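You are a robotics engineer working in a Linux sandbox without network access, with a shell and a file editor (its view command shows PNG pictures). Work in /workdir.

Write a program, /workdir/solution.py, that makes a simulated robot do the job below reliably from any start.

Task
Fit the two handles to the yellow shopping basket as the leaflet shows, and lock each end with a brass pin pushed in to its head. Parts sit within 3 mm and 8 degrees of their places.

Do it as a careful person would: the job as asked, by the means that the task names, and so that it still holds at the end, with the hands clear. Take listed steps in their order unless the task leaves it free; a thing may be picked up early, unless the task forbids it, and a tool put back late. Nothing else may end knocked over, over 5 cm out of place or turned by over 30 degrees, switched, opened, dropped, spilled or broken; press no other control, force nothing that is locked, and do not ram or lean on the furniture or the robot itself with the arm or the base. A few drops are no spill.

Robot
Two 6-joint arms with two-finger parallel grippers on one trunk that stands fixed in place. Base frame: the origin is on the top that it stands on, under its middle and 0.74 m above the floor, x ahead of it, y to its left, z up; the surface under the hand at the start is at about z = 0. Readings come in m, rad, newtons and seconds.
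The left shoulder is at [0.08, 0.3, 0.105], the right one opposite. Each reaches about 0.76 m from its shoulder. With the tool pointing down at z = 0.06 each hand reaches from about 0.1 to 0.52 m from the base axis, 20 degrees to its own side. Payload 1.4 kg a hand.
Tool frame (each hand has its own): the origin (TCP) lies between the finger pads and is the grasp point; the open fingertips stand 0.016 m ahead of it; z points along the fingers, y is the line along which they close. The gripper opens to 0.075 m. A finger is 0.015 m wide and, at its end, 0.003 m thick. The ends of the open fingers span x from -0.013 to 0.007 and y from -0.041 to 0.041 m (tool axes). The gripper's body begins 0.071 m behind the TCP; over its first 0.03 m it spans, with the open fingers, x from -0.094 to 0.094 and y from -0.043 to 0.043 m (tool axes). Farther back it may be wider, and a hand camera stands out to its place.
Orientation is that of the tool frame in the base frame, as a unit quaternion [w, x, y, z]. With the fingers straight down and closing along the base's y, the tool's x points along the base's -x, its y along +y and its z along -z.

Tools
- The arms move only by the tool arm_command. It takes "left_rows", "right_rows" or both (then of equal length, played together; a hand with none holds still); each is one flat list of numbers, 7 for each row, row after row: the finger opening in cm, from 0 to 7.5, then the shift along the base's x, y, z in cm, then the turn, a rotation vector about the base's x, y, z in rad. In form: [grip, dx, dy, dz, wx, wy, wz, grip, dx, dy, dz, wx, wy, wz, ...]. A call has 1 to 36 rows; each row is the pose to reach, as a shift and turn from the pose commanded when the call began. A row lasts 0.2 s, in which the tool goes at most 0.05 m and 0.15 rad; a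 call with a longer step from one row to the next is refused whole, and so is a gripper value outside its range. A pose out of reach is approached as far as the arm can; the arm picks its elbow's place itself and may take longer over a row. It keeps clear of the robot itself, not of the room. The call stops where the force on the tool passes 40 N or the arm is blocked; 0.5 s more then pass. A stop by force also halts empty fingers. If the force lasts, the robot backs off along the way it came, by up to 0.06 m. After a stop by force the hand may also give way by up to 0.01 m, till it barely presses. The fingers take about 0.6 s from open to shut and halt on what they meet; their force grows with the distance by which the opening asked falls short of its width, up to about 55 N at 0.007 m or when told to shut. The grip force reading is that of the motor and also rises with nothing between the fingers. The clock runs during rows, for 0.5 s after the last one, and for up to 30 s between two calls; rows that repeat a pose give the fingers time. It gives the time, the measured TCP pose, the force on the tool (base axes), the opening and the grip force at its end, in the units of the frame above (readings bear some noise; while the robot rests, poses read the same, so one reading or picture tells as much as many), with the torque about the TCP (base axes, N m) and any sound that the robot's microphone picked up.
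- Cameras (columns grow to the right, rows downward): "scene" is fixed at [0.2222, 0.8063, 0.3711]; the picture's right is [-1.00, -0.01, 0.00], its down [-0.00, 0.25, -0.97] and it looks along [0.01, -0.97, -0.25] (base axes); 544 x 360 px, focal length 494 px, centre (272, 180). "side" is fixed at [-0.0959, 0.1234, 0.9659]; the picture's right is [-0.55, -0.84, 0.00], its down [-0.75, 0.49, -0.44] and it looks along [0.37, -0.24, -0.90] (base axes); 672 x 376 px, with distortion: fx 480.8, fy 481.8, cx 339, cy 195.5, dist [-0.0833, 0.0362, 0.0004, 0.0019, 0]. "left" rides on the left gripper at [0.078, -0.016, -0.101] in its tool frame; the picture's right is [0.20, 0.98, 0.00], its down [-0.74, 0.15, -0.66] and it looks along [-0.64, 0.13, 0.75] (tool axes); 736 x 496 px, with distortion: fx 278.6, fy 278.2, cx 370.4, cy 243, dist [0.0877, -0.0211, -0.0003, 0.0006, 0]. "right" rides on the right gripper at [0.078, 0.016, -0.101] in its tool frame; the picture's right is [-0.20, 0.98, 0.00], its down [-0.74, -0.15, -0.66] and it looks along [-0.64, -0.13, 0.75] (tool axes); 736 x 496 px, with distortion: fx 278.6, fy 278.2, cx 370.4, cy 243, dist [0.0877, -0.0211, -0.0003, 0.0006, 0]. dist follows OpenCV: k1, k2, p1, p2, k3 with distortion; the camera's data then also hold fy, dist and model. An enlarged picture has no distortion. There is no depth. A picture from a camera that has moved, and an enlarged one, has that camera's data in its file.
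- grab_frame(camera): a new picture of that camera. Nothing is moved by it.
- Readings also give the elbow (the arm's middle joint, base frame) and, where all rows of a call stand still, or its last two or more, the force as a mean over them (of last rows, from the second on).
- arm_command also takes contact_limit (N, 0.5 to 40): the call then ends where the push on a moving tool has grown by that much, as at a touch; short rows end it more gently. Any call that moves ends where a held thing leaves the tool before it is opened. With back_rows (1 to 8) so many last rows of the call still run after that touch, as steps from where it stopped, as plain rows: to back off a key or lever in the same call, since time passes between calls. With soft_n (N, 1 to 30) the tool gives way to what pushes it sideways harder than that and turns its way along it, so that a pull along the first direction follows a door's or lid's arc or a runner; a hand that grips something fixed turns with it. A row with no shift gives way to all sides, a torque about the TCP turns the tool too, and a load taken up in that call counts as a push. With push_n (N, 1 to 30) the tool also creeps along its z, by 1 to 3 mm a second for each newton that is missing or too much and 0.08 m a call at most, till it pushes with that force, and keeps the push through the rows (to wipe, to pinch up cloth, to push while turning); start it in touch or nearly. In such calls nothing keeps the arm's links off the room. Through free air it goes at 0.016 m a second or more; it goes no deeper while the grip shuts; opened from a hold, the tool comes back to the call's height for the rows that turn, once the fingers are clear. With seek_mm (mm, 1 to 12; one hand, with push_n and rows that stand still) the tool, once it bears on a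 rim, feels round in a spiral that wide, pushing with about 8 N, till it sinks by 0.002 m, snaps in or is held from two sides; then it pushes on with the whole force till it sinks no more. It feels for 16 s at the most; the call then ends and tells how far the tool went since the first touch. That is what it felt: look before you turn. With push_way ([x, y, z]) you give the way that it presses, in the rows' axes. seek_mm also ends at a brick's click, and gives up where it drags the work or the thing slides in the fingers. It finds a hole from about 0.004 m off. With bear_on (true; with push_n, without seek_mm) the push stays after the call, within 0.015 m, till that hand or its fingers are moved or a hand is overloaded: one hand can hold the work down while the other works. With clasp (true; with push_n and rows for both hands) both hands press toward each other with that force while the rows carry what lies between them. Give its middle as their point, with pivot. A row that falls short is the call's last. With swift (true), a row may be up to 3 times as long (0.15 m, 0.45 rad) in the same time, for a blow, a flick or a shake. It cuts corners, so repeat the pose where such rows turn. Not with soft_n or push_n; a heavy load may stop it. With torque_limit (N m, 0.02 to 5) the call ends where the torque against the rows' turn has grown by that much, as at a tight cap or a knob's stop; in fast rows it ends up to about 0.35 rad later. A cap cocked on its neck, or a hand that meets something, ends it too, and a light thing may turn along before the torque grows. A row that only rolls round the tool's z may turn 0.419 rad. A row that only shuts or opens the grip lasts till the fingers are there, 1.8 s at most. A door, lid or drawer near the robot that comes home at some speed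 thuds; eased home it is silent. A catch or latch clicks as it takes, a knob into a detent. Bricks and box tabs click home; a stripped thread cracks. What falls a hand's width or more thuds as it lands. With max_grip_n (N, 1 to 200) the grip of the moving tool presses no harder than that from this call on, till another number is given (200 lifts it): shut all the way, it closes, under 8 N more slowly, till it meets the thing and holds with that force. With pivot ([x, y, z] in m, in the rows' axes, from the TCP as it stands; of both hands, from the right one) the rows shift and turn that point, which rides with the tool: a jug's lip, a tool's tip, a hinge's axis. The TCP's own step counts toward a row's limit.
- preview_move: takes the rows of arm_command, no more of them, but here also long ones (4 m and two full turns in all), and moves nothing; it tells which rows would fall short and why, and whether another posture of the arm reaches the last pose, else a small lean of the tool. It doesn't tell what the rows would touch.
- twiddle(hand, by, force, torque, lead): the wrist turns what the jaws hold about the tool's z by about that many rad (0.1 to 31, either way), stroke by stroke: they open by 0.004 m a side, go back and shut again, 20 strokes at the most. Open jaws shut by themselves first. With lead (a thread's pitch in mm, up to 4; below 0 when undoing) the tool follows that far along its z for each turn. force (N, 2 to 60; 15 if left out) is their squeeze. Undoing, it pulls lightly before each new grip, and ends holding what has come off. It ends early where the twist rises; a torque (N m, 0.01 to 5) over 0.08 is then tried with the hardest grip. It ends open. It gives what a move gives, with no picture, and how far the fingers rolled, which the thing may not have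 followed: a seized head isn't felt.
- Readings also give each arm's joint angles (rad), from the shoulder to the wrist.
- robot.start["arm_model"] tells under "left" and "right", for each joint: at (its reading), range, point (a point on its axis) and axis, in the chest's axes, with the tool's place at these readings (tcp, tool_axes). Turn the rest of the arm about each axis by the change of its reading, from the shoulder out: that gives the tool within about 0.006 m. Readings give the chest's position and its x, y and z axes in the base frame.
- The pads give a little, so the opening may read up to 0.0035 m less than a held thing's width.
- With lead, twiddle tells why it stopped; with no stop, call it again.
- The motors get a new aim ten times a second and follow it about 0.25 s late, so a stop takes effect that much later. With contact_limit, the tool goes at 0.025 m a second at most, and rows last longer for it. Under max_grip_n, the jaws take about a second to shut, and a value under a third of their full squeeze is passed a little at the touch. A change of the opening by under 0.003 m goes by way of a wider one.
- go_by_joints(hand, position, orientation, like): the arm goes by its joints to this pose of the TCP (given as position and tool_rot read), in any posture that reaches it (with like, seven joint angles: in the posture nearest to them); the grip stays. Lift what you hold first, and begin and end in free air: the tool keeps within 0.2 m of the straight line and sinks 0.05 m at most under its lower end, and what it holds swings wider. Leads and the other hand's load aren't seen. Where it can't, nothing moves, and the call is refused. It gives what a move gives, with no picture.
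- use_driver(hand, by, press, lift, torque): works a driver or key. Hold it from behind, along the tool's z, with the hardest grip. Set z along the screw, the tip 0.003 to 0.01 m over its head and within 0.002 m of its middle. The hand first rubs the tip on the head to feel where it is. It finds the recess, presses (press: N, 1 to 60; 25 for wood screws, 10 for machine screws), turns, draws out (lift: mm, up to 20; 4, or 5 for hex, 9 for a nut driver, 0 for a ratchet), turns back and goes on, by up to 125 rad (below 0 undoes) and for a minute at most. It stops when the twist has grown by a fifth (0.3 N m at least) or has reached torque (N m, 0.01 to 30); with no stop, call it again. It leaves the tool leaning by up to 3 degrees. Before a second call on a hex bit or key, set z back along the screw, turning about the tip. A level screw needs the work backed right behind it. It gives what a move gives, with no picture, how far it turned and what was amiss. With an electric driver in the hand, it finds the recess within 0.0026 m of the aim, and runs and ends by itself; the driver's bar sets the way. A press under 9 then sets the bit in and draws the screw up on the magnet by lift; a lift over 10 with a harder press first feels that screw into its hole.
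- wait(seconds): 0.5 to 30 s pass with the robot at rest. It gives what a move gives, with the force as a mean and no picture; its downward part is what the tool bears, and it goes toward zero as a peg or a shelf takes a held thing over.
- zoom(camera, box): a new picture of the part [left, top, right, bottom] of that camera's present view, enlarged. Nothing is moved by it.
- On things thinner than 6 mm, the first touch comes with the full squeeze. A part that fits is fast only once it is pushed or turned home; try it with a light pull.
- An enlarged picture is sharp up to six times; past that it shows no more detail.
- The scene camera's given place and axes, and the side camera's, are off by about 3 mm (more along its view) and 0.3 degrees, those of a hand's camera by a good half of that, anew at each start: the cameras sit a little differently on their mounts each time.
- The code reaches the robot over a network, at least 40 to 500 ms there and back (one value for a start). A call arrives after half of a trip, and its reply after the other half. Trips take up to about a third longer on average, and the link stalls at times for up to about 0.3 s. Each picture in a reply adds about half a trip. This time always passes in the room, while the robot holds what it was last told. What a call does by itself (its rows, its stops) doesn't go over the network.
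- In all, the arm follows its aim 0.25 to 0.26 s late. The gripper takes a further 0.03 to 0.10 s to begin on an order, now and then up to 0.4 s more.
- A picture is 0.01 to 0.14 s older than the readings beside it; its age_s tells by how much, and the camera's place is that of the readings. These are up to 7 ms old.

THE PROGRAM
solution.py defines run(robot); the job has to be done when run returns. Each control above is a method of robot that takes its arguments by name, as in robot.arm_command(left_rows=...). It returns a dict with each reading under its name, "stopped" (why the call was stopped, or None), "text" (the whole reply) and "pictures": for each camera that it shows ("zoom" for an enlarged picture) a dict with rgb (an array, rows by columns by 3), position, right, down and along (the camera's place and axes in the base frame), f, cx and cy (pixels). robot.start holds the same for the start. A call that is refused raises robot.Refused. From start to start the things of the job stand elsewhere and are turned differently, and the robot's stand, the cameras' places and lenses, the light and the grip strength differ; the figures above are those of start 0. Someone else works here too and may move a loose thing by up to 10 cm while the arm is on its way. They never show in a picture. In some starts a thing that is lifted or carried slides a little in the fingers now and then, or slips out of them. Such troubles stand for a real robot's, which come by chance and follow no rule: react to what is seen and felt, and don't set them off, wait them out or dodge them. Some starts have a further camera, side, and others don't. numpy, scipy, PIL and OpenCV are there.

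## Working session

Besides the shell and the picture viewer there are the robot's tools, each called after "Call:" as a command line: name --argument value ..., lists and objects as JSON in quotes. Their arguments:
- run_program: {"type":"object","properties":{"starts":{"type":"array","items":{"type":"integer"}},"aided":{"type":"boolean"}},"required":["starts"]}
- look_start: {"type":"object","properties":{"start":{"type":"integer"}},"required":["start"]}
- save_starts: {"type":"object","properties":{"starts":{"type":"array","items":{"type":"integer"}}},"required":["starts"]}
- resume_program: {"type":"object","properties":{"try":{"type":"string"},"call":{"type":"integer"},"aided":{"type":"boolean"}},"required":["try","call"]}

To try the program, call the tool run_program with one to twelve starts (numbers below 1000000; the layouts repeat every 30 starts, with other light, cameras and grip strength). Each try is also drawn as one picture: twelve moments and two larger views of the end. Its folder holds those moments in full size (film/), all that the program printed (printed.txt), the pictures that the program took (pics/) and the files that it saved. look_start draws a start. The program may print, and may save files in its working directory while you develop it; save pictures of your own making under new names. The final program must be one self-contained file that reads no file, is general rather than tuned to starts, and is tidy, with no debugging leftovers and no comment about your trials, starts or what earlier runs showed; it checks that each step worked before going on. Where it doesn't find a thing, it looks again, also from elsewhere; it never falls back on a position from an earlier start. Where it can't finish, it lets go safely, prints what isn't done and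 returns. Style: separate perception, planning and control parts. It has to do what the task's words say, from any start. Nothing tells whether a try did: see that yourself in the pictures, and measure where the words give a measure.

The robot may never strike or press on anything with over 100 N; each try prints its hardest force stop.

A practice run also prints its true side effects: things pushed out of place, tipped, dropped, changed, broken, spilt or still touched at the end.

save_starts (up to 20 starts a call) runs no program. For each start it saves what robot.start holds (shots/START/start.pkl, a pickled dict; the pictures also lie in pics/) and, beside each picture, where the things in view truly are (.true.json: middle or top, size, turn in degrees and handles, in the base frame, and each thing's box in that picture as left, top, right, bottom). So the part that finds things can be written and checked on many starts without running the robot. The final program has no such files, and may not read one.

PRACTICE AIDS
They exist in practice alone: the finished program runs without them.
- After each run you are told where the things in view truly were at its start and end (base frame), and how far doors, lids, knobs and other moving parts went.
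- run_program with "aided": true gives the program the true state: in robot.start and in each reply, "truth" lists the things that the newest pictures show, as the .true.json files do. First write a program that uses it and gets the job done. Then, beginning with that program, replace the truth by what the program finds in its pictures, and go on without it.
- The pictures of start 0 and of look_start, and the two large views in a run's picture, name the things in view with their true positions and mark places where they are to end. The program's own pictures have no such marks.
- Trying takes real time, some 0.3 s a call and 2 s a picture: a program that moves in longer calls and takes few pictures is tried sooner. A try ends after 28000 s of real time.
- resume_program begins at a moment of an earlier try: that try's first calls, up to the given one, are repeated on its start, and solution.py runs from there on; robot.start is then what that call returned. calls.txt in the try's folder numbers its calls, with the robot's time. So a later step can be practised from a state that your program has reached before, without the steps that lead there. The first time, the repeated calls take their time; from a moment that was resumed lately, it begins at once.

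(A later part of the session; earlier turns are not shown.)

```bash
cd /workdir && cat src/50_kinematics.py src/52_paths.py src/55_calibration.py
```

```text
# =============================================================================
# Planning: the arms' geometry
# =============================================================================

SIDES = {"left": 1.0, "right": -1.0}
OPEN = 0.075
# Joints: azimuth, shoulder, elbow, wrist pitch, wrist lean, roll.
JOINT_LOW = np.array([-2.0, -1.536, 0.035, -1.536, -1.536, -2.059])
JOINT_HIGH = np.array([2.0, 2.059, 3.054, 1.536, 1.536, 2.059])
UPPER_ARM, FOREARM, WRIST_DROP = 0.264, np.array([0.245, 0, 0.06]), 0.074
WRIST_TO_TCP = np.array([0.044, 0, 0.1662])
FINGERS_DOWN = np.diag([-1.0, 1.0, -1.0])
JOINT_OFFSETS = np.array([(0, 0, 0), (0.02, 0, 0.105), (0, 0, UPPER_ARM), FOREARM, (0, 0, -WRIST_DROP), (0, 0, 0)])
JOINT_AXES = (2, 1, 1, 1, 0, 2)
JOINT_ZEROS = np.array([0, 0, np.pi / 2, np.pi / 2, 0, 0])


def arm_base(side):
    return np.array([0.06, 0.3 * side, 0.0])


def rest_joints(side):
    return np.array([0.15 * side, -0.5, 1.55, 1.3, 0, 0])


def link_frames(side, joints):
    """Frames of the six links and of the tool, for joint angles of any array shape."""
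    angles = np.asarray(joints) - JOINT_ZEROS
    frame = np.broadcast_to(pose(arm_base(side)), (*angles.shape[:-1], 4, 4))
    frames = []
    for index, axis in enumerate(JOINT_AXES):
        step = np.tile(pose(JOINT_OFFSETS[index]), (*angles.shape[:-1], 1, 1))
        a, b = (axis + 1) % 3, (axis + 2) % 3
        step[..., a, a] = step[..., b, b] = np.cos(angles[..., index])
        step[..., b, a] = np.sin(angles[..., index])
        step[..., a, b] = -step[..., b, a]
        frame = frame @ step
        frames.append(frame)
    return [*frames, frame @ pose(FINGERS_DOWN @ WRIST_TO_TCP, FINGERS_DOWN)]


def tool_frame(side, joints):
    return link_frames(side, joints)[-1]


def joints_for(side, tools):
    """Joint angles, elbow up, for tool poses of any array shape; not a number where out of reach."""
    wrist = tools[..., :3, 3] - tools[..., :3, :3] @ WRIST_TO_TCP - arm_base(side)
    azimuth = np.arctan2(wrist[..., 1], wrist[..., 0])
    rows = tools[..., :3, :3] @ FINGERS_DOWN
    cos, sin = np.cos(azimuth)[..., None], np.sin(azimuth)[..., None]
    ahead, aside = cos * rows[..., 0, :] + sin * rows[..., 1, :], cos * rows[..., 1, :] - sin * rows[..., 0, :]
    lean = -np.arcsin(np.clip(aside[..., 2], -1, 1))
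    pitch, roll = np.arctan2(ahead[..., 2], rows[..., 2, 2]), np.arctan2(aside[..., 0], aside[..., 1])
    out = length(wrist[..., :2]) - JOINT_OFFSETS[1, 0] + WRIST_DROP * np.sin(pitch)
    up = wrist[..., 2] - JOINT_OFFSETS[1, 2] + WRIST_DROP * np.cos(pitch)
    span = np.hypot(out, up)
    spread = (UPPER_ARM ** 2 + span ** 2 - FOREARM @ FOREARM) / (2 * UPPER_ARM * span)
    shoulder = np.arctan2(out, up) - np.arccos(np.where(np.abs(spread) < 0.99, spread, np.nan))
    rise = np.arctan2(up - UPPER_ARM * np.cos(shoulder), out - UPPER_ARM * np.sin(shoulder))
    elbow = np.arctan2(FOREARM[2], FOREARM[0]) - rise - shoulder + np.pi / 2
    return np.stack([azimuth, shoulder, elbow, pitch + np.pi - shoulder - elbow, lean, roll], -1)


def joint_room(joints):
    """The smallest distance of any joint from its end; below zero where out of reach."""
    return np.nan_to_num(np.minimum(joints - JOINT_LOW, JOINT_HIGH - joints).min(-1), nan=-1.0)


def hull_points(pieces, spacing):
    """Points along all lines between the corners of each convex piece, thinned to about the spacing."""
    blend = np.linspace(0, 1, 21)[:, None, None, None]
    cloud = np.concatenate([(blend * piece[:, None] + (1 - blend) * piece).reshape(-1, 3) for piece in pieces])
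    kept, gaps = [], np.full(len(cloud), np.inf)
    for point in np.concatenate(pieces):
        if len(kept) == 0 or length(np.array(kept) - point).min() > 2 * MM:
            kept.append(point)
            gaps = np.minimum(gaps, length(cloud - point))
    while gaps.max() > spacing:
        kept.append(cloud[gaps.argmax()])
        gaps = np.minimum(gaps, length(cloud - kept[-1]))
    return np.array(kept)


def beads(start, end, count, radius):
    return np.c_[np.linspace(start, end, count), np.full(count, radius)]


FINGER_POINTS = np.r_[hull_points(FINGER_PIECES[:1], 6 * MM), hull_points([*FINGER_PIECES[1:], CARRIAGE], 14 * MM)]
PALM_POINTS = hull_points([PALM], 18 * MM)
# Balls (x, y, z, radius) that fill each link, by the link's index.
LINK_BALLS = {1: beads((0, 0, 0.03), (0, 0, UPPER_ARM), 6, 0.042),
              2: beads((0.04, 0, 0.06), FOREARM, 6, 0.037),
              3: np.r_[beads((0.035, 0, -0.025), (0.055, 0, -0.074), 2, 0.035), beads((0.07, 0, -0.074), 0, 1, 0.033)]}


def hand_balls(side, gap):
    """Balls that make up the hand, in tool axes: fingers first."""
    finger = FINGER_POINTS + gap / 2 * EY
    camera = (0.086, -0.0176 * side, -0.11)
    return np.r_[np.c_[np.r_[finger, finger * (1, -1, 1), PALM_POINTS], np.zeros(2 * len(finger) + len(PALM_POINTS))],
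                 beads((-0.044, 0, -0.11), (-0.044, 0, -0.185), 4, 0.032), beads((-0.08, 0, -0.105), 0, 1, 0.022),
                 beads((-0.005, 0, -0.11), camera, 9, 0.007), beads(camera, 0, 1, 0.019)]


def placed(frames, balls):
    """Balls given in the frames (N, 4, 4), in base axes: (N, M, 4)."""
    centres = balls[:, :3] @ frames[:, :3, :3].transpose(0, 2, 1) + frames[:, None, :3, 3]
    return np.concatenate([centres, np.broadcast_to(balls[:, 3:], (*centres.shape[:2], 1))], -1)


# =============================================================================
# Planning: room to move
# =============================================================================

@dataclass
class Box:
    frame: np.ndarray
    half: np.ndarray

    def bounds(self):
        return self.frame[:3, 3], np.abs(self.frame[:3, :3]) @ self.half

    def distance(self, points):
        beyond = np.abs((points - self.frame[:3, 3]) @ self.frame[:3, :3]) - self.half
        return length(np.maximum(beyond, 0)) + np.minimum(beyond.max(-1), 0)

    def corners(self):
        return carry(self.frame, CUBE * self.half)

    def hides(self, eye, points):
        """Which of the points lie behind the box for an eye at that place."""
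        start = (eye - self.frame[:3, 3]) @ self.frame[:3, :3]
        sight = (points - self.frame[:3, 3]) @ self.frame[:3, :3] - start + 1e-9
        first, second = (-self.half - start) / sight, (self.half - start) / sight
        enter, leave = np.minimum(first, second).max(-1), np.maximum(first, second).min(-1)
        return (enter < leave) & (leave > 0) & (enter < 1)


def box_between(frame, low, high):
    low, high = np.array(low, float), np.array(high, float)
    return Box(frame @ pose((low + high) / 2), np.abs(high - low) / 2)


def box_along(start, end, half_width):
    start, end = np.array(start, float), np.array(end, float)
    along = unit(end - start)
    across = unit(np.cross(along, EX if abs(along[0]) < 0.9 else EY))
    return Box(pose((start + end) / 2, np.c_[along, across, np.cross(along, across)]),
               np.array([length(end - start) / 2, half_width, half_width]))


def basket_boxes(frame):
    x, y = BASKET_HALF + 2.5 * MM
    walls = [((-x, side * y, 0), (x, side * (y - 5 * MM), BASKET_HEIGHT)) for side in (-1, 1)]
    walls += [((side * x, -y, 0), (side * (x - 5 * MM), y, BASKET_HEIGHT)) for side in (-1, 1)]
    return [box_between(frame, *ends) for ends in [*walls, *socket_boxes()]]


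def basket_hull(frame):
    return box_between(frame, (*-BASKET_HALF - 2 * MM, 0), (*BASKET_HALF + 2 * MM, BASKET_HEIGHT))


def holder_box(frame):
    return box_between(frame, HOLDER_SIZE * (-0.5, -0.5, 0), HOLDER_SIZE * (0.5, 0.5, 1))


def leaflet_boxes(frame):
    """The leaning board and the stand behind it; the frame is at the middle of its foot, x pointing behind it."""
    board = frame @ pose(rotation=turn(LEAFLET_LEAN * EY))
    return [box_between(board, (0, -LEAFLET_HALF, 0), (0.1, LEAFLET_HALF, LEAFLET_SLOPE)),
            box_between(frame, (0.1, -LEAFLET_HALF, 0), (0.2, LEAFLET_HALF, 0.18))]


def handle_boxes(frame):
    angles = np.linspace(0, np.pi, 7)
    line = np.r_[[SOCKET_X * EX], np.c_[SOCKET_X * np.cos(angles), 0 * angles, ARCH_Z + SOCKET_X * np.sin(angles)], [-SOCKET_X * EX]]
    return [Box(frame @ pose((a + b) / 2, np.c_[unit(b - a), EY, np.cross(unit(b - a), EY)]),
                np.array([length(b - a) / 2 + MM, HANDLE_THICKNESS / 2, LEG_WIDTH / 2 + MM])) for a, b in zip(line, line[1:])]


def pin_boxes(frame):
    return [box_between(frame, (-HEAD_HALF, -HEAD_RADIUS, -HEAD_RADIUS), (PIN_TIP, HEAD_RADIUS, HEAD_RADIUS))]


def robot_boxes():
    """The post and the arms' feet."""
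    feet = [box_between(pose(arm_base(side)), (-0.045, -0.047, 0), (0.057, 0.047, 0.148)) for side in (-1, 1)]
    skirts = [Box(pose(arm_base(side), turn(np.pi / 4 * EX)), np.array([0.045, 0.085, 0.085])) for side in (-1, 1)]
    post = [box_between(upright(0, 0, yaw), (-0.048, -0.028, 0), (0.048, 0.028, 0.09)) for yaw in np.radians([0, 60, 120])]
    return [*feet, *skirts, *post, box_along((0, 0, 0.05), (-0.17, 0, 0.55), 0.027)]


ROBOT_BOXES = robot_boxes()


def arm_boxes(side, joints, gap):
    """A resting arm as an obstacle for the other one."""
    frames = link_frames(side, joints)
    shoulder, elbow, wrist, hand = (frames[index][:3, 3] for index in (1, 2, 3, 4))
    wide = max(0.045, gap / 2 + 0.027)
    tool = frames[-1]
    return [box_along(shoulder, elbow, 0.04), box_along(carry(frames[2], (0, 0, 0.05)), wrist, 0.038),
            box_between(frames[3], (-0.035, -0.036, -0.105), (0.1, 0.036, 0.035)),
            box_along(hand, carry(tool, (-0.044, 0, -0.08)), 0.032),
            box_between(tool, (-0.095, -wide, -0.12), (0.008, wide, -0.03)),
            box_between(tool, (-0.052, -gap / 2 - 0.017, -0.03), (0.006, gap / 2 + 0.017, 0.016)),
            box_along(carry(tool, (0, 0, -0.11)), carry(tool, (0.105, -0.02 * side, -0.11)), 0.018)]


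def clearance(balls, obstacles, room):
    """Lowers each entry of room to the distance of that set of balls (N, M, 4) from the obstacles."""
    if not balls.size:
        return room
    centres, radii = balls[..., :3], balls[..., 3]
    low, high = (centres - radii[..., None]).min(1), (centres + radii[..., None]).max(1)
    for obstacle in obstacles:
        middle, span = obstacle.bounds()
        rows = np.flatnonzero((np.maximum(low - middle, middle - high) - span).max(1) < room)
        if len(rows):
            near = (np.abs(centres[rows] - middle) - span).max(-1) - radii[rows] < room[rows, None]
            index, columns = np.nonzero(near)
            rows = rows[index]
            np.minimum.at(room, rows, obstacle.distance(centres[rows, columns]) - radii[rows, columns])
    return room


@dataclass
class Space:
    """What one arm has to keep clear of, with its opening and the balls of what it carries."""
    side: float
    obstacles: list
    gap: float
    load: np.ndarray = field(default_factory=lambda: np.zeros((0, 4)))
    offsets: np.ndarray = field(default_factory=lambda: np.zeros(6))

    def joints(self, tools):
        return joints_for(self.side, tools)

    def room(self, joints, enough=0.03, near_tips=0.0):
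        """The distance to the nearest obstacle for each set of joint angles, up to enough.

        Fingertips and what they hold are guided by sight, so near_tips is credited to them.
        """
        shape = np.shape(joints)[:-1]
        joints = np.reshape(joints, (-1, 6))
        result = np.full(len(joints), -1.0)
        valid = np.flatnonzero(joint_room(joints - self.offsets) > 0.03)
        for chunk in np.array_split(valid, len(valid) // 300 + 1) if len(valid) else ():
            result[chunk] = self._room(joints[chunk], enough, near_tips)
        return result.reshape(shape)

    def _room(self, joints, enough, near_tips):
        frames = link_frames(self.side, joints)
        hand = hand_balls(self.side, self.gap)
        guided = hand.copy()
        guided[:, 3] -= near_tips * np.clip(1.3 - length(hand[:, [0, 2]]) / 0.06, 0, 1)
        links = [placed(frames[index], balls) for index, balls in LINK_BALLS.items()]
        room = np.full(len(joints), enough)
        for balls in (placed(frames[-1], guided), placed(frames[-1], self.load - (0, 0, 0, near_tips)),
                      np.concatenate([links[0][:, 2:], *links[1:]], 1)):
            room = clearance(balls, self.obstacles, np.minimum(room, (balls[..., 2] - balls[..., 3]).min(1, initial=1.0)))
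        # The robot guards its own body by the joints' readings.
        frames = link_frames(self.side, joints - self.offsets)
        upper, fore, wrist = (placed(frames[index], balls) for index, balls in LINK_BALLS.items())
        hand = placed(frames[-1], np.r_[hand[hand[:, 3] == 0][::3], hand[hand[:, 3] > 0], self.load])
        link = np.concatenate([upper, fore[:, :4]], 1)
        apart = length(hand[:, :, None, :3] - link[:, None, :, :3]) - hand[:, :, None, 3] - link[:, None, :, 3]
        room = np.minimum(room, apart.min((1, 2)) - 2 * MM)
        return clearance(np.concatenate([hand, wrist, fore], 1), ROBOT_BOXES, room)

    def passable(self, start, end, margin):
        count = int(np.abs((end - start) * JOINT_LEVERS).sum() / 0.012) + 2
        way = np.linspace(start, end, count)
        return all(self.room(part, margin).min() >= margin for part in (way[::5], way))

    def path(self, start, goal, margin, rng):
        """Corners of a free way through joint space, or None."""
        margin = min(margin, self.room([start, goal], margin).min() - 1.5 * MM)
        if self.passable(start, goal, margin):
            return [start, goal]
        trees = [[(start, None)], [(goal, None)]]
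        for attempt in range(500):
            grown, other = trees[attempt % 2], trees[1 - attempt % 2]
            near = start + rng.random() * (goal - start)
            aim = near + rng.normal(size=6) * (0.3, 0.35, 0.35, 0.4, 0.4, 0.5) - (0, 0.15, 0.35, 0.1, 0, 0)
            aim = np.clip(aim, JOINT_LOW + 0.1, JOINT_HIGH - 0.1)
            if self.room(aim, margin) < margin or not self._link(grown, aim, margin) or not self._link(other, aim, margin):
                continue
            halves = [self._branch(tree) for tree in trees]
            return self._shortened(halves[0][::-1] + halves[1][1:], margin)
        return None

    def _link(self, tree, aim, margin):
        order = np.argsort([length((node - aim) * JOINT_LEVERS) for node, _ in tree])
        for index in order[:2]:
            if self.passable(tree[index][0], aim, margin):
                tree.append((aim, index))
                return True
        return False

    @staticmethod
    def _branch(tree):
        index, nodes = len(tree) - 1, []
        while index is not None:
            node, index = tree[index]
            nodes.append(node)
        return nodes

    def _shortened(self, corners, margin):
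        for index in range(len(corners) - 2, 0, -1):
            before, corner, after = corners[index - 1:index + 2]
            if self.passable(before, after, margin):
                del corners[index]
                continue
            closer = (before + after) / 4 + corner / 2
            if self.passable(before, closer, margin) and self.passable(closer, after, margin):
                corners[index] = closer
        return corners


JOINT_LEVERS = np.array([0.35, 0.35, 0.3, 0.22, 0.16, 0.11])


def between(start, end, count):
    """Poses on the straight line from one pose to another, both included."""
    spin = rotvec(end @ inverse(start))
    return np.array([pose(start[:3, 3] + share * (end[:3, 3] - start[:3, 3]), turn(share * spin) @ start[:3, :3])
                     for share in np.linspace(0, 1, count + 1)])


def camera_poses(eye, target):
    """Camera poses at the eye that look at the target, at every roll."""
    along = unit(np.array(target, float) - eye)
    right = unit(np.cross(along, EX if abs(along[0]) < 0.9 else EY))
    base = np.c_[right, np.cross(along, right), along]
    return np.array([pose(eye, base @ turn(roll * EZ)) for roll in np.radians(np.arange(0, 360, 10))])


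# =============================================================================
# Perception: where the hands truly are
# =============================================================================

class Calibration:
    """A Kalman filter over both arms' errors and the basket's place, fed by sights of the basket.

    Per arm: joint offsets, passing joint errors (play and sag), the foot's tilt and the camera's seat.
    """

    OFFSET, PASSING, FOOT, SEAT, SIZE = slice(0, 6), slice(6, 12), slice(12, 15), slice(15, 21), 21
    PASSING_SPREAD = np.radians([0.18, 0.15, 0.15, 0.25, 0.2, 0.2])
    SPREAD = np.r_[np.radians([1.2, 0.8, 0.8, 1.2, 2.0, 2.0]), PASSING_SPREAD, np.radians([0.3, 0.3, 0.01]),
                   np.full(3, 1.3 * MM), np.radians([0.15, 0.15, 0.15])]
    BASKET = slice(2 * SIZE, 2 * SIZE + 3)

    def __init__(self):
        self.state = np.zeros(2 * self.SIZE + 3)
        self.covariance = np.diag(np.r_[self.SPREAD, self.SPREAD, np.ones(3)] ** 2)

    def _of(self, side):
        return slice(0, self.SIZE) if side > 0 else slice(self.SIZE, 2 * self.SIZE)

    def _foot(self, side, errors):
        return pose(arm_base(side), turn(errors[self.FOOT])) @ pose(-arm_base(side))

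    def true_tool(self, side, joints, state=None):
        errors = (self.state if state is None else state)[self._of(side)]
        return self._foot(side, errors) @ tool_frame(side, joints + errors[self.OFFSET] + errors[self.PASSING])

    def read_tools(self, side, tools):
        """The poses to command so that the tool truly comes to these."""
        errors = self.state[self._of(side)]
        joints = joints_for(side, inverse(self._foot(side, errors)) @ tools)
        return tool_frame(side, joints - errors[self.OFFSET] - errors[self.PASSING])

    def offsets(self, side):
        return self.state[self._of(side)][self.OFFSET].copy()

    def seat(self, side, state=None):
        return nudge((self.state if state is None else state)[self._of(side)][self.SEAT])

    @property
    def basket(self):
        return upright(*self.state[self.BASKET])

    def moved(self, side, travel):
        """Passing errors fade as the joints travel."""
        keep = np.exp(-np.minimum(np.abs(travel) / 0.01, 0.3) - np.abs(travel).sum() / 1.5)
        index = np.arange(len(self.state))[self._of(side)][self.PASSING]
        self.state[index] *= keep
        self.covariance[index] *= keep[:, None]
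        self.covariance[:, index] *= keep
        self.covariance[index, index] += (1 - keep ** 2) * self.PASSING_SPREAD ** 2

    def basket_moved(self, frame):
        """Forgets where the basket stood and starts again from that pose."""
        self.state[self.BASKET] = (*frame[:2, 3], yaw_of(frame))
        self.covariance[self.BASKET] = self.covariance[:, self.BASKET] = 0
        self.covariance[self.BASKET, self.BASKET] = np.diag([0.05, 0.05, 0.3]) ** 2

    def sight(self, side, joints, mount, seen, information, limit=40.0):
        """Learns from the standing basket's pose in the camera's axes. Tells whether it agreed with what was known."""
        def miss(state):
            camera = self.true_tool(side, joints, state) @ mount @ self.seat(side, state)
            return six(inverse(camera @ seen) @ upright(*state[self.BASKET]))

        noise = 3 * np.linalg.inv(information) + np.diag(np.r_[np.full(3, 0.15 * MM), np.full(3, 0.001)] ** 2)
        used = np.r_[np.arange(len(self.state))[self._of(side)], np.arange(len(self.state))[self.BASKET]]
        state, slopes = self.state, np.zeros((6, len(self.state)))
        for _ in range(2):
            here = miss(state)
            for index in used:
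                slopes[:, index] = (miss(state + 1e-5 * (np.arange(len(state)) == index)) - here) / 1e-5
            surprise = slopes @ (state - self.state) - here
            weight = np.linalg.inv(slopes @ self.covariance @ slopes.T + noise)
            gain = self.covariance @ slopes.T @ weight
            state = self.state + gain @ surprise
        self.surprise = surprise @ weight @ surprise
        if self.surprise > limit:
            return False
        self.state, self.covariance = state, self.covariance - gain @ slopes @ self.covariance
        self.covariance = (self.covariance + self.covariance.T) / 2
        return True
```

```bash
cd /workdir && cat src/56_views.py src/58_scene.py src/60_grips.py src/70_arm.py src/75_lookout.py; cat devrun.py exp.py build.sh dev.py
```

```text
# =============================================================================
# Planning: where to look from
# =============================================================================

class Viewpoints:
    """A sample of one arm's postures, from which to choose a place for its camera."""

    def __init__(self, side, mount, lens, rng):
        joints = rng.uniform((-1.7, -1.0, 0.9, 0.0, -0.9, -1.9), (0.7, 0.5, 2.4, 1.42, 0.9, 1.9), (30000, 6)) * (side, 1, 1, 1, 1, 1)
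        tools = tool_frame(side, joints)
        cameras = tools @ mount
        ahead = cameras[:, :3, :3] @ unit(np.array([0, -0.35, 1]))
        aim = cameras[:, :3, 3] + ahead * (cameras[:, 2, 3:] - 0.05) / np.maximum(-ahead[:, 2:], 1e-3)
        useful = in_work_area(aim) & (tools[:, 2, 3] > 0.15) & (cameras[:, 2, 3] > 0.17)
        index = np.flatnonzero(useful)[:2500]
        index = index[Space(side, [], OPEN).room(joints[index]) > 0.025]
        self.joints, self.cameras, self.lens = joints[index], cameras[index], lens
        self.eyes = self.cameras[:, :3, 3]

    def sees(self, points, hiding):
        """For each posture and point: whether it shows in the picture, clear of the fingers and the boxes."""
        parts = []
        for cameras in np.array_split(self.cameras, len(self.cameras) * len(points) // 200000 + 1):
            eyes = cameras[:, None, :3, 3]
            seen = self.lens.shows(self.lens.project((points - eyes) @ cameras[:, :3, :3]))
            rows, columns = np.nonzero(seen)
            for box in hiding:
                seen[rows, columns] &= ~box.hides(eyes[rows, 0], points[columns])
            parts.append(seen)
        return np.concatenate(parts)

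    def travel(self, joints):
        return length((self.joints - joints) * JOINT_LEVERS)

    def ranked(self, scores, space, start, margin=0.025):
        """Indices of the free postures that score above zero, best first; near ones are preferred."""
        order = np.argsort(-scores / (1 + 0.5 * self.travel(start)))[:300]
        order = order[scores[order] > 0]
        return order[space.room(self.joints[order], margin) >= margin]

# =============================================================================
# Planning: the scene
# =============================================================================

def seat(basket, side):
    """Where a handle stands in the sockets on one side of the basket."""
    return basket @ pose((0, side * SLOT_Y, SEATED_Z))


def hole(basket, side, end):
    """The frame of a pin that is home in a socket."""
    return basket @ upright(end * SOCKET_X, side * (SOCKET_FACE + HEAD_HALF), -side * np.pi / 2, HOLE_Z)


# Before the first look: the most room that the things on the table may take.
UNSEEN = [box_between(np.eye(4), (0.07, -0.5, 0), (0.6, 0.5, 0.125)),
          box_between(pose((0.39, 0, 0), turn(LEAFLET_LEAN * EY)), (0, -0.8, 0), (0.2, 0.8, LEAFLET_SLOPE))]


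@dataclass
class Scene:
    """Where things are. Handles and pins are the loose ones; fitted and locked name the sides and sockets that are done."""
    basket: np.ndarray = None
    handles: list = field(default_factory=list)
    pins: list = field(default_factory=list)
    holders: list = field(default_factory=list)
    others: list = field(default_factory=lambda: list(UNSEEN))
    fitted: list = field(default_factory=list)
    locked: list = field(default_factory=list)

    def obstacles(self, without=None):
        boxes = [*self.others, *map(holder_box, self.holders)]
        boxes += [box for handle in self.handles if handle is not without for box in handle_boxes(handle)]
        boxes += [box for pin in self.pins if pin is not without for box in pin_boxes(pin)]
        if self.basket is not None and self.basket is not without:
            boxes += basket_boxes(self.basket)
            boxes += [box for side in self.fitted for box in handle_boxes(seat(self.basket, side))]
            boxes += [box for socket in self.locked for box in pin_boxes(hole(self.basket, *socket))]
        return boxes

# =============================================================================
# Planning: grips
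# =============================================================================

def pin_grip(tilt, lean=0.0, reverse=False, back=2.5 * MM, below=5 * MM):
    """The tool in a lying pin's frame. Tilt lowers the camera, which is behind the pin unless reversed."""
    rotation = turn(np.pi * reverse * EZ) @ turn(-tilt * EY) @ FINGERS_DOWN
    corners = FINGER_PIECES[0][:2] @ rotation.T
    below -= 0.012 * abs(np.sin(lean))
    return pose((0, 0, 0), turn(lean * EX)) @ pose((-back - corners[:, 0].mean(), 0, -below - corners[:, 2].min()), rotation)


# =============================================================================
# Control: one arm
# =============================================================================

class Stuck(Exception):
    """A step did not work."""


class Arm:
    """Moves one arm and takes its camera's pictures. It is given true poses and corrects for the readings' errors."""

    def __init__(self, robot, name, calibration):
        self.robot, self.name, self.side, self.calibration = robot, name, SIDES[name], calibration
        self.angles = None
        self.read(robot.start)
        self.opening = min(OPEN, self.gap)
        self.given_mount = inverse(self.reading) @ Picture(robot.start["pictures"][name]).camera
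        self.balance = white_balance(robot.start["pictures"][name]["rgb"])
        self.lens = self._picture(robot.start["pictures"][name], self.camera, 0.06)
        self.lens.free = np.pad(self.lens.free[15:-15, 15:-15], 15)
        self.load = np.zeros((0, 4))

    def read(self, reply):
        w, *xyz = reply[f"{self.name}_tool_rot"]
        self.reading = pose(reply[f"{self.name}_position"], Rotation.from_quat([*xyz, w]).as_matrix())
        before, self.angles = self.angles, joints_for(self.side, self.reading)
        if before is not None:
            self.calibration.moved(self.side, self.angles - before)
        self.gap = reply[f"{self.name}_finger_gap"]
        self.force = np.array(reply[f"{self.name}_contact_force"])
        self.reply = reply

    @property
    def tool(self):
        return self.calibration.true_tool(self.side, self.angles)

    @property
    def joints(self):
        return joints_for(self.side, self.tool)

    @property
    def mount(self):
        return self.given_mount @ self.calibration.seat(self.side)

    @property
    def camera(self):
        return self.tool @ self.mount

    def boxes(self):
        return arm_boxes(self.side, self.joints, self.gap)

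    def space(self, obstacles):
        return Space(self.side, obstacles, self.gap, self.load, self.calibration.offsets(self.side))

    def rows(self, origin, poses):
        steps = [(self.opening * 100, *(100 * (p[:3, 3] - origin[:3, 3])), *rotvec(p @ inverse(origin))) for p in poses]
        return {f"{self.name}_rows": [round(float(value), 5) for step in steps for value in step]}

    def follow(self, tools, **options):
        """Plays the poses as rows. Tells whether all of them were played."""
        origin, poses = self.reading, self.calibration.read_tools(self.side, np.array(tools))
        if np.isnan(poses).any():
            return False
        while len(poses):
            turns = length(rotvec(poses[:36] @ inverse(origin)))
            count = int(np.argmax(np.r_[turns > 2.4, True]))
            self.read(self.robot.arm_command(**self.rows(origin, poses[:count]), **options))
            if self.reply["stopped"] or any("out of reach" in key for key in self.reply):
                return False
            origin, poses = poses[count - 1], poses[count:]
        return True

    def along_joints(self, corners, speed=1.0):
        """Poses one row apart on a way through joint space, slower at both of its ends."""
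        fine = np.concatenate([np.linspace(a, b, 200) for a, b in zip(corners, corners[1:])])
        tools = tool_frame(self.side, fine)
        effort = np.maximum.reduce([length(np.diff(tools[:, :3, 3], axis=0)) / 0.04,
                                    length(rotvec(tools[1:] @ inverse(tools[:-1]))) / 0.13,
                                    np.abs(np.diff(fine, axis=0)).max(1) / 0.16]) / speed
        done = np.r_[0, np.cumsum(effort)]
        marks = np.linspace(0, done[-1], int(done[-1]) + 2)
        marks = np.sort(np.r_[marks[1:], marks[1] / 3, marks[-1] - marks[1] / 3])
        return tools[np.minimum(np.searchsorted(done, marks), len(tools) - 1)]

    def line(self, goal, step=0.015, **options):
        start = self.tool
        count = max(length(goal[:3, 3] - start[:3, 3]) / step, length(rotvec(goal @ inverse(start))) / 0.08)
        return self.follow(between(start, goal, int(count) + 1)[1:], **options)

    def settle(self, goal, within=0.6 * MM, tries=4, point=(0, 0, 0)):
        """Corrects what friction leaves between the tool's point and that of the goal."""
        for _ in range(tries):
            miss = carry(goal, point) - carry(self.tool, point)
            twisted = length(rotvec(goal @ inverse(self.tool))) > 0.015
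            if length(miss) < within and not twisted:
                break
            self.line(goal if twisted else shifted(self.tool, miss))

    def grip(self, opening, **options):
        self.opening = float(np.clip(opening, 0, OPEN))
        self.read(self.robot.arm_command(**self.rows(np.eye(4), [np.eye(4)]), **options))

    def picture(self):
        return self._picture(self.robot.grab_frame(camera=self.name)["pictures"][self.name], self.camera)

    def zoom(self, whole, points, margin=8):
        """An enlarged picture of the points; whole is a plain picture taken from here."""
        pixels = whole.pixels(points)
        size = np.array([whole.width, whole.height], float)
        low, high = np.clip(pixels.min(0) - margin, 0, size), np.clip(pixels.max(0) + margin, 0, size)
        half = size / 2 * np.clip(((high - low) / size).max(), 1 / 6, 0.9)
        middle = np.clip((low + high) / 2, half, size - half)
        box = [int(round(value)) for value in (*(middle - half), *(middle + half))]
        return self._picture(self.robot.zoom(camera=self.name, box=box)["pictures"]["zoom"], whole.camera)

    def _picture(self, data, camera, margin=0.02):
        picture = Picture(data, self.balance)
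        picture.camera = camera
        picture.cover([carry(camera @ inverse(self.mount), piece) for piece in gripper_pieces(self.gap)], margin)
        return picture


# =============================================================================
# Control: both arms, and looking about
# =============================================================================

class Station:
    """Both arms and what is known of the table."""

    def __init__(self, robot):
        self.rng = np.random.default_rng(0)
        self.calibration = Calibration()
        self.arms = [Arm(robot, name, self.calibration) for name in SIDES]
        self.views = {arm: Viewpoints(arm.side, arm.mount, arm.lens, self.rng) for arm in self.arms}
        self.scene = Scene()

    def other(self, arm):
        return self.arms[1 - self.arms.index(arm)]

    def space(self, arm, without=None):
        return arm.space(self.scene.obstacles(without) + self.other(arm).boxes())

    def move(self, arm, joints, margin=0.018, speed=1.0):
        path = self.space(arm).path(arm.joints, joints, margin, self.rng)
        return path is not None and arm.follow(arm.along_joints(path, speed))

    def rest(self, arm):
        if np.abs(arm.joints - rest_joints(arm.side)).max() > 0.1:
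            self.move(arm, rest_joints(arm.side))

    def go_to_view(self, arm, scores):
        """Brings the camera to the best place that it can get to, and gives that place's index."""
        for index in self.views[arm].ranked(scores, self.space(arm), arm.joints)[:4]:
            if self.move(arm, self.views[arm].joints[index]):
                return index
        return None

    def look(self, arm):
        """Takes a picture, and learns from the basket if it shows. Gives the picture and whether it does."""
        picture = arm.picture()
        picture.cover([box.corners() for box in self.other(arm).boxes() + arm.boxes()[:2]], 0.02)
        fit = locate_basket(picture, self.scene.basket)
        if not is_basket(fit):
            return picture, False
        sight = arm.side, arm.angles, arm.given_mount, inverse(picture.camera) @ fit.frame, fit.information
        if self.scene.basket is None or not self.calibration.sight(*sight):
            self.calibration.basket_moved(fit.frame)
            self.calibration.sight(*sight)
        self.scene.basket, picture.camera = self.calibration.basket, arm.camera
        trace('look', arm.name, '%.2f' % fit.likeness, fit.edges, 'chi %.1f' % self.calibration.surprise, self.scene.basket)
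        return picture, True

    def get_bearings(self):
        """Finds the basket and looks at it with each hand at several rolls, which tells the arms' errors."""
        for arm in self.arms:
            arm.follow(arm.along_joints([arm.joints, arm.joints - (0, 0.25, 0, 0, 0, 0), rest_joints(arm.side)]))
        middle = np.array(list(itertools.product(np.linspace(0.1, 0.45, 6), np.linspace(-0.22, 0.22, 7), (0.05,))))
        for arm in self.arms:
            views, sights = self.views[arm], 0
            untried = np.ones(len(views.joints))
            for roll in (-1.5, 0, 1.5, -0.8, 0.8, -1.5, 0):
                points = middle if self.scene.basket is None else basket_hull(self.scene.basket).corners()
                share = views.sees(points, self.other(arm).boxes()).mean(1)
                near = np.minimum(1, 0.36 / length(views.eyes - points.mean(0)))
                index = self.go_to_view(arm, untried * share ** 3 * near * np.exp(-(views.joints[:, 5] - roll * arm.side) ** 2))
                if index is not None:
                    untried[views.travel(views.joints[index]) < 0.08] = 0
                    sights += self.look(arm)[1]
                if sights == 3:
                    break
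            self.rest(arm)
        if self.scene.basket is None:
            raise Stuck("the basket was not found")

    def sweep(self):
        """Pictures that show each part of the table about twice, and the pins in them."""
        cells = table_grid(0.025).reshape(-1, 3)
        cells = cells[in_work_area(cells) & (basket_hull(self.scene.basket).distance(cells) > 0.01)]
        cells = cells[np.all([box.distance(cells) > 0.005 for box in ROBOT_BOXES], 0)]
        wanted, pictures, spots = np.ones(len(cells)), [], []
        for arm in self.arms:
            views = self.views[arm]
            sight = views.eyes[:, None] - cells
            worth = views.sees(cells, [basket_hull(self.scene.basket), *self.other(arm).boxes()[2:5]])
            worth = worth * ramp(sight[..., 2] / length(sight), 0.45, 0.8) * ramp(cells[:, 1] * arm.side, -0.15, 0)
            for _ in range(6):
                scores = worth @ wanted
                index = self.go_to_view(arm, scores) if scores.max() > 14 else None
                if index is None:
                    break
                picture, _ = self.look(arm)
                wanted *= 1 - 0.75 * worth[index] * picture.shows(picture.pixels(cells))
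                worth[views.travel(views.joints[index]) < 0.05] = 0
                pictures.append(picture)
                trace('sweep', round(scores[index]), round(wanted.sum()), picture.eye)
                for place in brass_spots(picture, [basket_hull(self.scene.basket)]):
                    if all(length(place - spot) > 0.025 for spot in spots):
                        spots.append(place)
                        arm.zoom(picture, place + 0.03 * CUBE)
            self.rest(arm)
        return pictures

import pickle
np.set_printoptions(precision=4,suppress=True,linewidth=160)
class Tap:
    """development wrapper: records every call"""
    def __init__(s,robot): s.r=robot; s.start=robot.start; s.Refused=robot.Refused; s.log=[]; s.last={k:v for k,v in robot.start.items() if k not in('pictures','text','arm_model')}; s.truth=robot.start.get('truth'); s.n=0; s.note=''; s.extra=None
    def __getattr__(s,name):
        if name.startswith('__'): raise AttributeError(name)
        def call(**kw):
            s.n+=1
            r=getattr(s.r,name)(**kw)
            if 'left_position' in r: s.last={k:v for k,v in r.items() if k not in('pictures','text','truth')}
            if r.get('truth'): s.truth=r['truth']
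            odd={k:r[k] for k in r if not k.startswith(('left_','right_','chest','left joints','right joints')) and k not in('time','stopped','text','pictures','truth')}
            if name not in('grab_frame','zoom','preview_move') and (r.get('stopped') or odd): print('   [call',s.n,name,r.get('stopped'),odd,']')
            s.log.append(dict(n=s.n,name=name,kw=kw,read=s.last,truth=r.get('truth'),text=r['text'],note=s.note,extra=s.extra() if s.extra else None))
            return r
        return call
    def save(s): pickle.dump(s.log,open('dump.pkl','wb'))
def things(t,name): return [x for x in t if x['name']==name]
def tframe(x,z=0): return upright(x['centre'][0],x['centre'][1],wrap(np.radians(x['yaw']+90),np.pi),z)
def pinframe(x): return upright(*x['centre'][:2],np.radians(x['yaw']+90),.0055)@pose((-.008,0,0))
def mmdeg(T): return (six(T)*[1e3,1e3,1e3,57.3,57.3,57.3]).round(1)
TAP=[]
def trace(*a):
    f=lambda x:(mmdeg(x) if x.shape==(4,4) else x.round(3)) if isinstance(x,np.ndarray) else (round(float(x),4) if isinstance(x,(float,np.floating)) else x)
    print(('%d %.0fs'%(TAP[0].n,TAP[0].last['time'])) if TAP else '',*map(f,a))
import threading,os,time as _time,sys,traceback
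LIMIT=600
def run(robot):
    robot=Tap(robot); TAP[:]=[robot]; t0=_time.time(); me=threading.get_ident()
    def bark():
        print('WATCHDOG'); print(''.join(traceback.format_stack(sys._current_frames()[me]))); sys.stdout.flush()
        try: robot.save()
        finally: os._exit(3)
    dog=threading.Timer(LIMIT,bark); dog.daemon=True; dog.start()
    try: go(robot)
    finally: dog.cancel(); robot.save(); print('real %.0f s'%(_time.time()-t0),'cpu %.0f'%_time.process_time(),'calls',robot.n,'sim',robot.last['time'],'began',_time.strftime('%H:%M:%S',_time.gmtime(t0)))
LIMIT=600
def go(robot):
    S=Station(robot); robot.extra=lambda:{a.name:(a.tool,a.mount) for a in S.arms}|{'basket':S.scene.basket}
    S.get_bearings(); robot.note='sweep'
    P=S.sweep()
    pickle.dump(dict(cams=[p.camera for p in P],free=[np.packbits(p.free>0) for p in P],basket=S.scene.basket,cal=S.calibration.state),open('sweep.pkl','wb'))
#!/bin/sh
cd /workdir; cat src/*.py devrun.py ${1:-exp.py} > solution.py; python3 -m py_compile solution.py
import glob,json,pickle,os,sys
for f in sorted(glob.glob('/workdir/src/*.py')): exec(compile(open(f).read(),f,'exec'))
np.set_printoptions(precision=4,suppress=True,linewidth=160)
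def loadpic(run,n):
    f=glob.glob(f'{run}/pics/{n:03d}_*.json')[0]; P=json.load(open(f))
    P['rgb']=cv2.imread(f[:-5]+'.png')[:,:,::-1].copy(); return Picture(P)
def bgr(p): return np.clip(p.rgb[:,:,::-1],0,255).astype(np.uint8).copy()
def tile(ims,n,out='/workdir/tmp/a.png',k=1):
    H=max(i.shape[0] for i in ims);W=max(i.shape[1] for i in ims)
    cs=[np.pad(i,((0,H-i.shape[0]),(0,W-i.shape[1]),(0,0))) for i in ims]
    while len(cs)%n: cs.append(np.zeros_like(cs[0]))
    im=np.vstack([np.hstack(cs[i:i+n]) for i in range(0,len(cs),n)])
    if k!=1: im=cv2.resize(im,None,fx=k,fy=k,interpolation=cv2.INTER_AREA)
    cv2.imwrite(out,im)
def dots(im,uv,col,k=1,r=1):
    for u,v in np.reshape(uv,(-1,2)):
        if abs(u)<5000 and abs(v)<5000: cv2.circle(im,(int(((u+.5)*k-.5)*16),int(((v+.5)*k-.5)*16)),int(r*16),col,-1,cv2.LINE_AA,4)
def toolpose(d,h):
    q=d[h+'_tool_rot']; return pose(d[h+'_position'],Rotation.from_quat([*q[1:],q[0]]).as_matrix())
def draw(P,k=1):
    im=bgr(P); im[P.free==0]=im[P.free==0]//2+np.array([60,0,0],np.uint8)
    return cv2.resize(im,None,fx=k,fy=k,interpolation=cv2.INTER_CUBIC) if k!=1 else im
def draw_basket(P,T,k=1,im=None):
    im=draw(P,k) if im is None else im
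    m=WEAVE_MODEL.match(P,T,1.5*MM); dots(im,P.pixels(carry(T,m.points)),(0,0,255),k,1)
    for lo,hi in socket_boxes(): dots(im,P.pixels(carry(T,np.array(list(itertools.product(*zip(lo,hi)))))),(255,0,255),k,1.2)
    return im
def draw_outline(model,P,T,k=1,im=None,reach=MM):
    im=draw(P,k) if im is None else im
    pts,_,_=model.outline(carry(inverse(T),P.eye)); dots(im,P.pixels(carry(T,pts)),(255,0,0),k,1.3)
    m=match_outline(model,P,T,reach); dots(im,m.pixels,(0,0,255),k,1.1)
    return im
def mmdeg(T): return (six(T)*[1e3,1e3,1e3,57.3,57.3,57.3]).round(2)
def loadrun(run):
    """log entries of a run, with 'file' set on those that took a picture"""
    run=glob.glob(f'/workdir/runs/{run:03d}_*')[0] if isinstance(run,int) else run
    L=pickle.load(open(run+'/dump.pkl','rb'))
    F=[f for f in sorted(glob.glob(run+'/pics/*.json'),key=lambda f:int(os.path.basename(f).split('_')[0])) if not os.path.basename(f).startswith('000') and 'true' not in f]
    E=[e for e in L if e['name'] in('grab_frame','zoom')]
    F=F[len(F)-len(E):]
    for e,f in zip(E,F): e['file']=f
    return L
def entrypic(e):
    f=e['file']; P=json.load(open(f)); P['rgb']=cv2.imread(f[:-5]+'.png')[:,:,::-1].copy(); h=e['kw']['camera']
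    first=sorted(glob.glob(os.path.dirname(f)+f'/*_{h}.png'))[0]
    P=Picture(P,white_balance(cv2.imread(first)[:,:,::-1])); P.h=h
    if h in SIDES:
        P.tool=toolpose(e['read'],h); P.mount=inverse(P.tool)@P.camera; P.gap=e['read'][h+'_finger_gap']
        if e.get('extra'): P.tool,P.mount=e['extra'][h]; P.camera=P.tool@P.mount
        P.cover([carry(P.tool,p) for p in gripper_pieces(P.gap)],0.02)
    return P
```

```bash
cd /workdir && ls runs | tr '\n' ' '; ls runs/019_start12 runs/019_start12/pics | head -80; cat layouts.py; python3 -c "
from dev import *
from layouts import *
" 2>&1 | tail -5
```

```text
003_start0 004_start4 005_start0 006_start4 007_start4 008_start4 009_start4 010_start4 011_start4 012_start4 013_start4 014_start4 014_start5 014_start6 015_start4 016_start4 017_start4 018_start4 019_start0 019_start1 019_start10 019_start12 019_start15 019_start21 019_start22 019_start23 019_start3 019_start7 019_start8 019_start9 runs/019_start12:
calls.txt
dump.pkl
film
film.png
pics
printed.txt
solution.py
sweep.pkl

runs/019_start12/pics:
000_left.json
000_left.png
000_right.json
000_right.png
000_scene.json
000_scene.png
000_side.json
000_side.png
005_left.json
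005_left.png
008_left.json
008_left.png
010_left.json
010_left.png
014_right.json
014_right.png
017_right.json
017_right.png
020_right.json
020_right.png
024_left.json
024_left.png
025_zoom.json
025_zoom.png
026_zoom.json
026_zoom.png
027_zoom.json
027_zoom.png
028_zoom.json
028_zoom.png
030_left.json
030_left.png
033_left.json
033_left.png
034_zoom.json
034_zoom.png
036_left.json
036_left.png
037_zoom.json
037_zoom.png
041_left.json
041_left.png
045_left.json
045_left.png
046_zoom.json
046_zoom.png
047_zoom.json
047_zoom.png
052_right.json
052_right.png
053_zoom.json
053_zoom.png
054_zoom.json
054_zoom.png
056_right.json
056_right.png
059_right.json
059_right.png
060_zoom.json
060_zoom.png
062_right.json
062_right.png
063_zoom.json
063_zoom.png
066_right.json
066_right.png
067_zoom.json
067_zoom.png
071_right.json
from dev import *
def alltruth(s):
    out=[]
    for f in glob.glob(f'shots/{s}/pics/*.true.json'):
        for x in json.load(open(f))['things']:
            if not any(y['name']==x['name'] and y['centre']==x['centre'] for y in out): out.append(x)
    return out
if __name__=='__main__':
  ims=[]
  for s in range(30):
    t=alltruth(s); k=520
    im=np.full((320,520,3),255,np.uint8)
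    px=lambda p:np.c_[260-np.asarray(p)[...,1]*k,300-np.asarray(p)[...,0]*k]
    def rect(f,hx,hy,col,th=1): cv2.polylines(im,[(px(carry(f,[(hx,hy,0),(hx,-hy,0),(-hx,-hy,0),(-hx,hy,0)]))*16).astype(np.int32)],True,col,th,cv2.LINE_AA,4)
    for y in(-.3,.3): rect(upright(.06,y,0),.04,.04,(0,0,0))
    cv2.circle(im,(260,300),26,(0,0,0))
    for x in t:
        f=upright(*x['centre'][:2],np.radians(x['yaw'])); h=np.array(x['size'])/2
        if x['name']=='shopping basket':
            g=f@upright(0,0,np.pi/2); rect(g,.107,.072,(0,170,220),2)
            for a in(-.05,.05):
                for b in(-.08,.08): rect(g@pose((a,b,0)),.012,.009,(0,0,255))
        elif x['name']=='brass pin': rect(f,.0155 if x['tilt'] else .005,.005,(255,0,0),2)
        elif x['name']=='basket handle': rect(f,h[0],h[1],(0,60,140),2)
        else: rect(f,h[0],h[1],(130,130,130))
    cv2.putText(im,str(s),(5,25),0,.8,(0,0,0),2); cv2.rectangle(im,(0,0),(519,319),(0,0,0))
    ims.append(im)
  tile(ims[:15],3,'tmp/l0.png'); tile(ims[15:],3,'tmp/l1.png')
```

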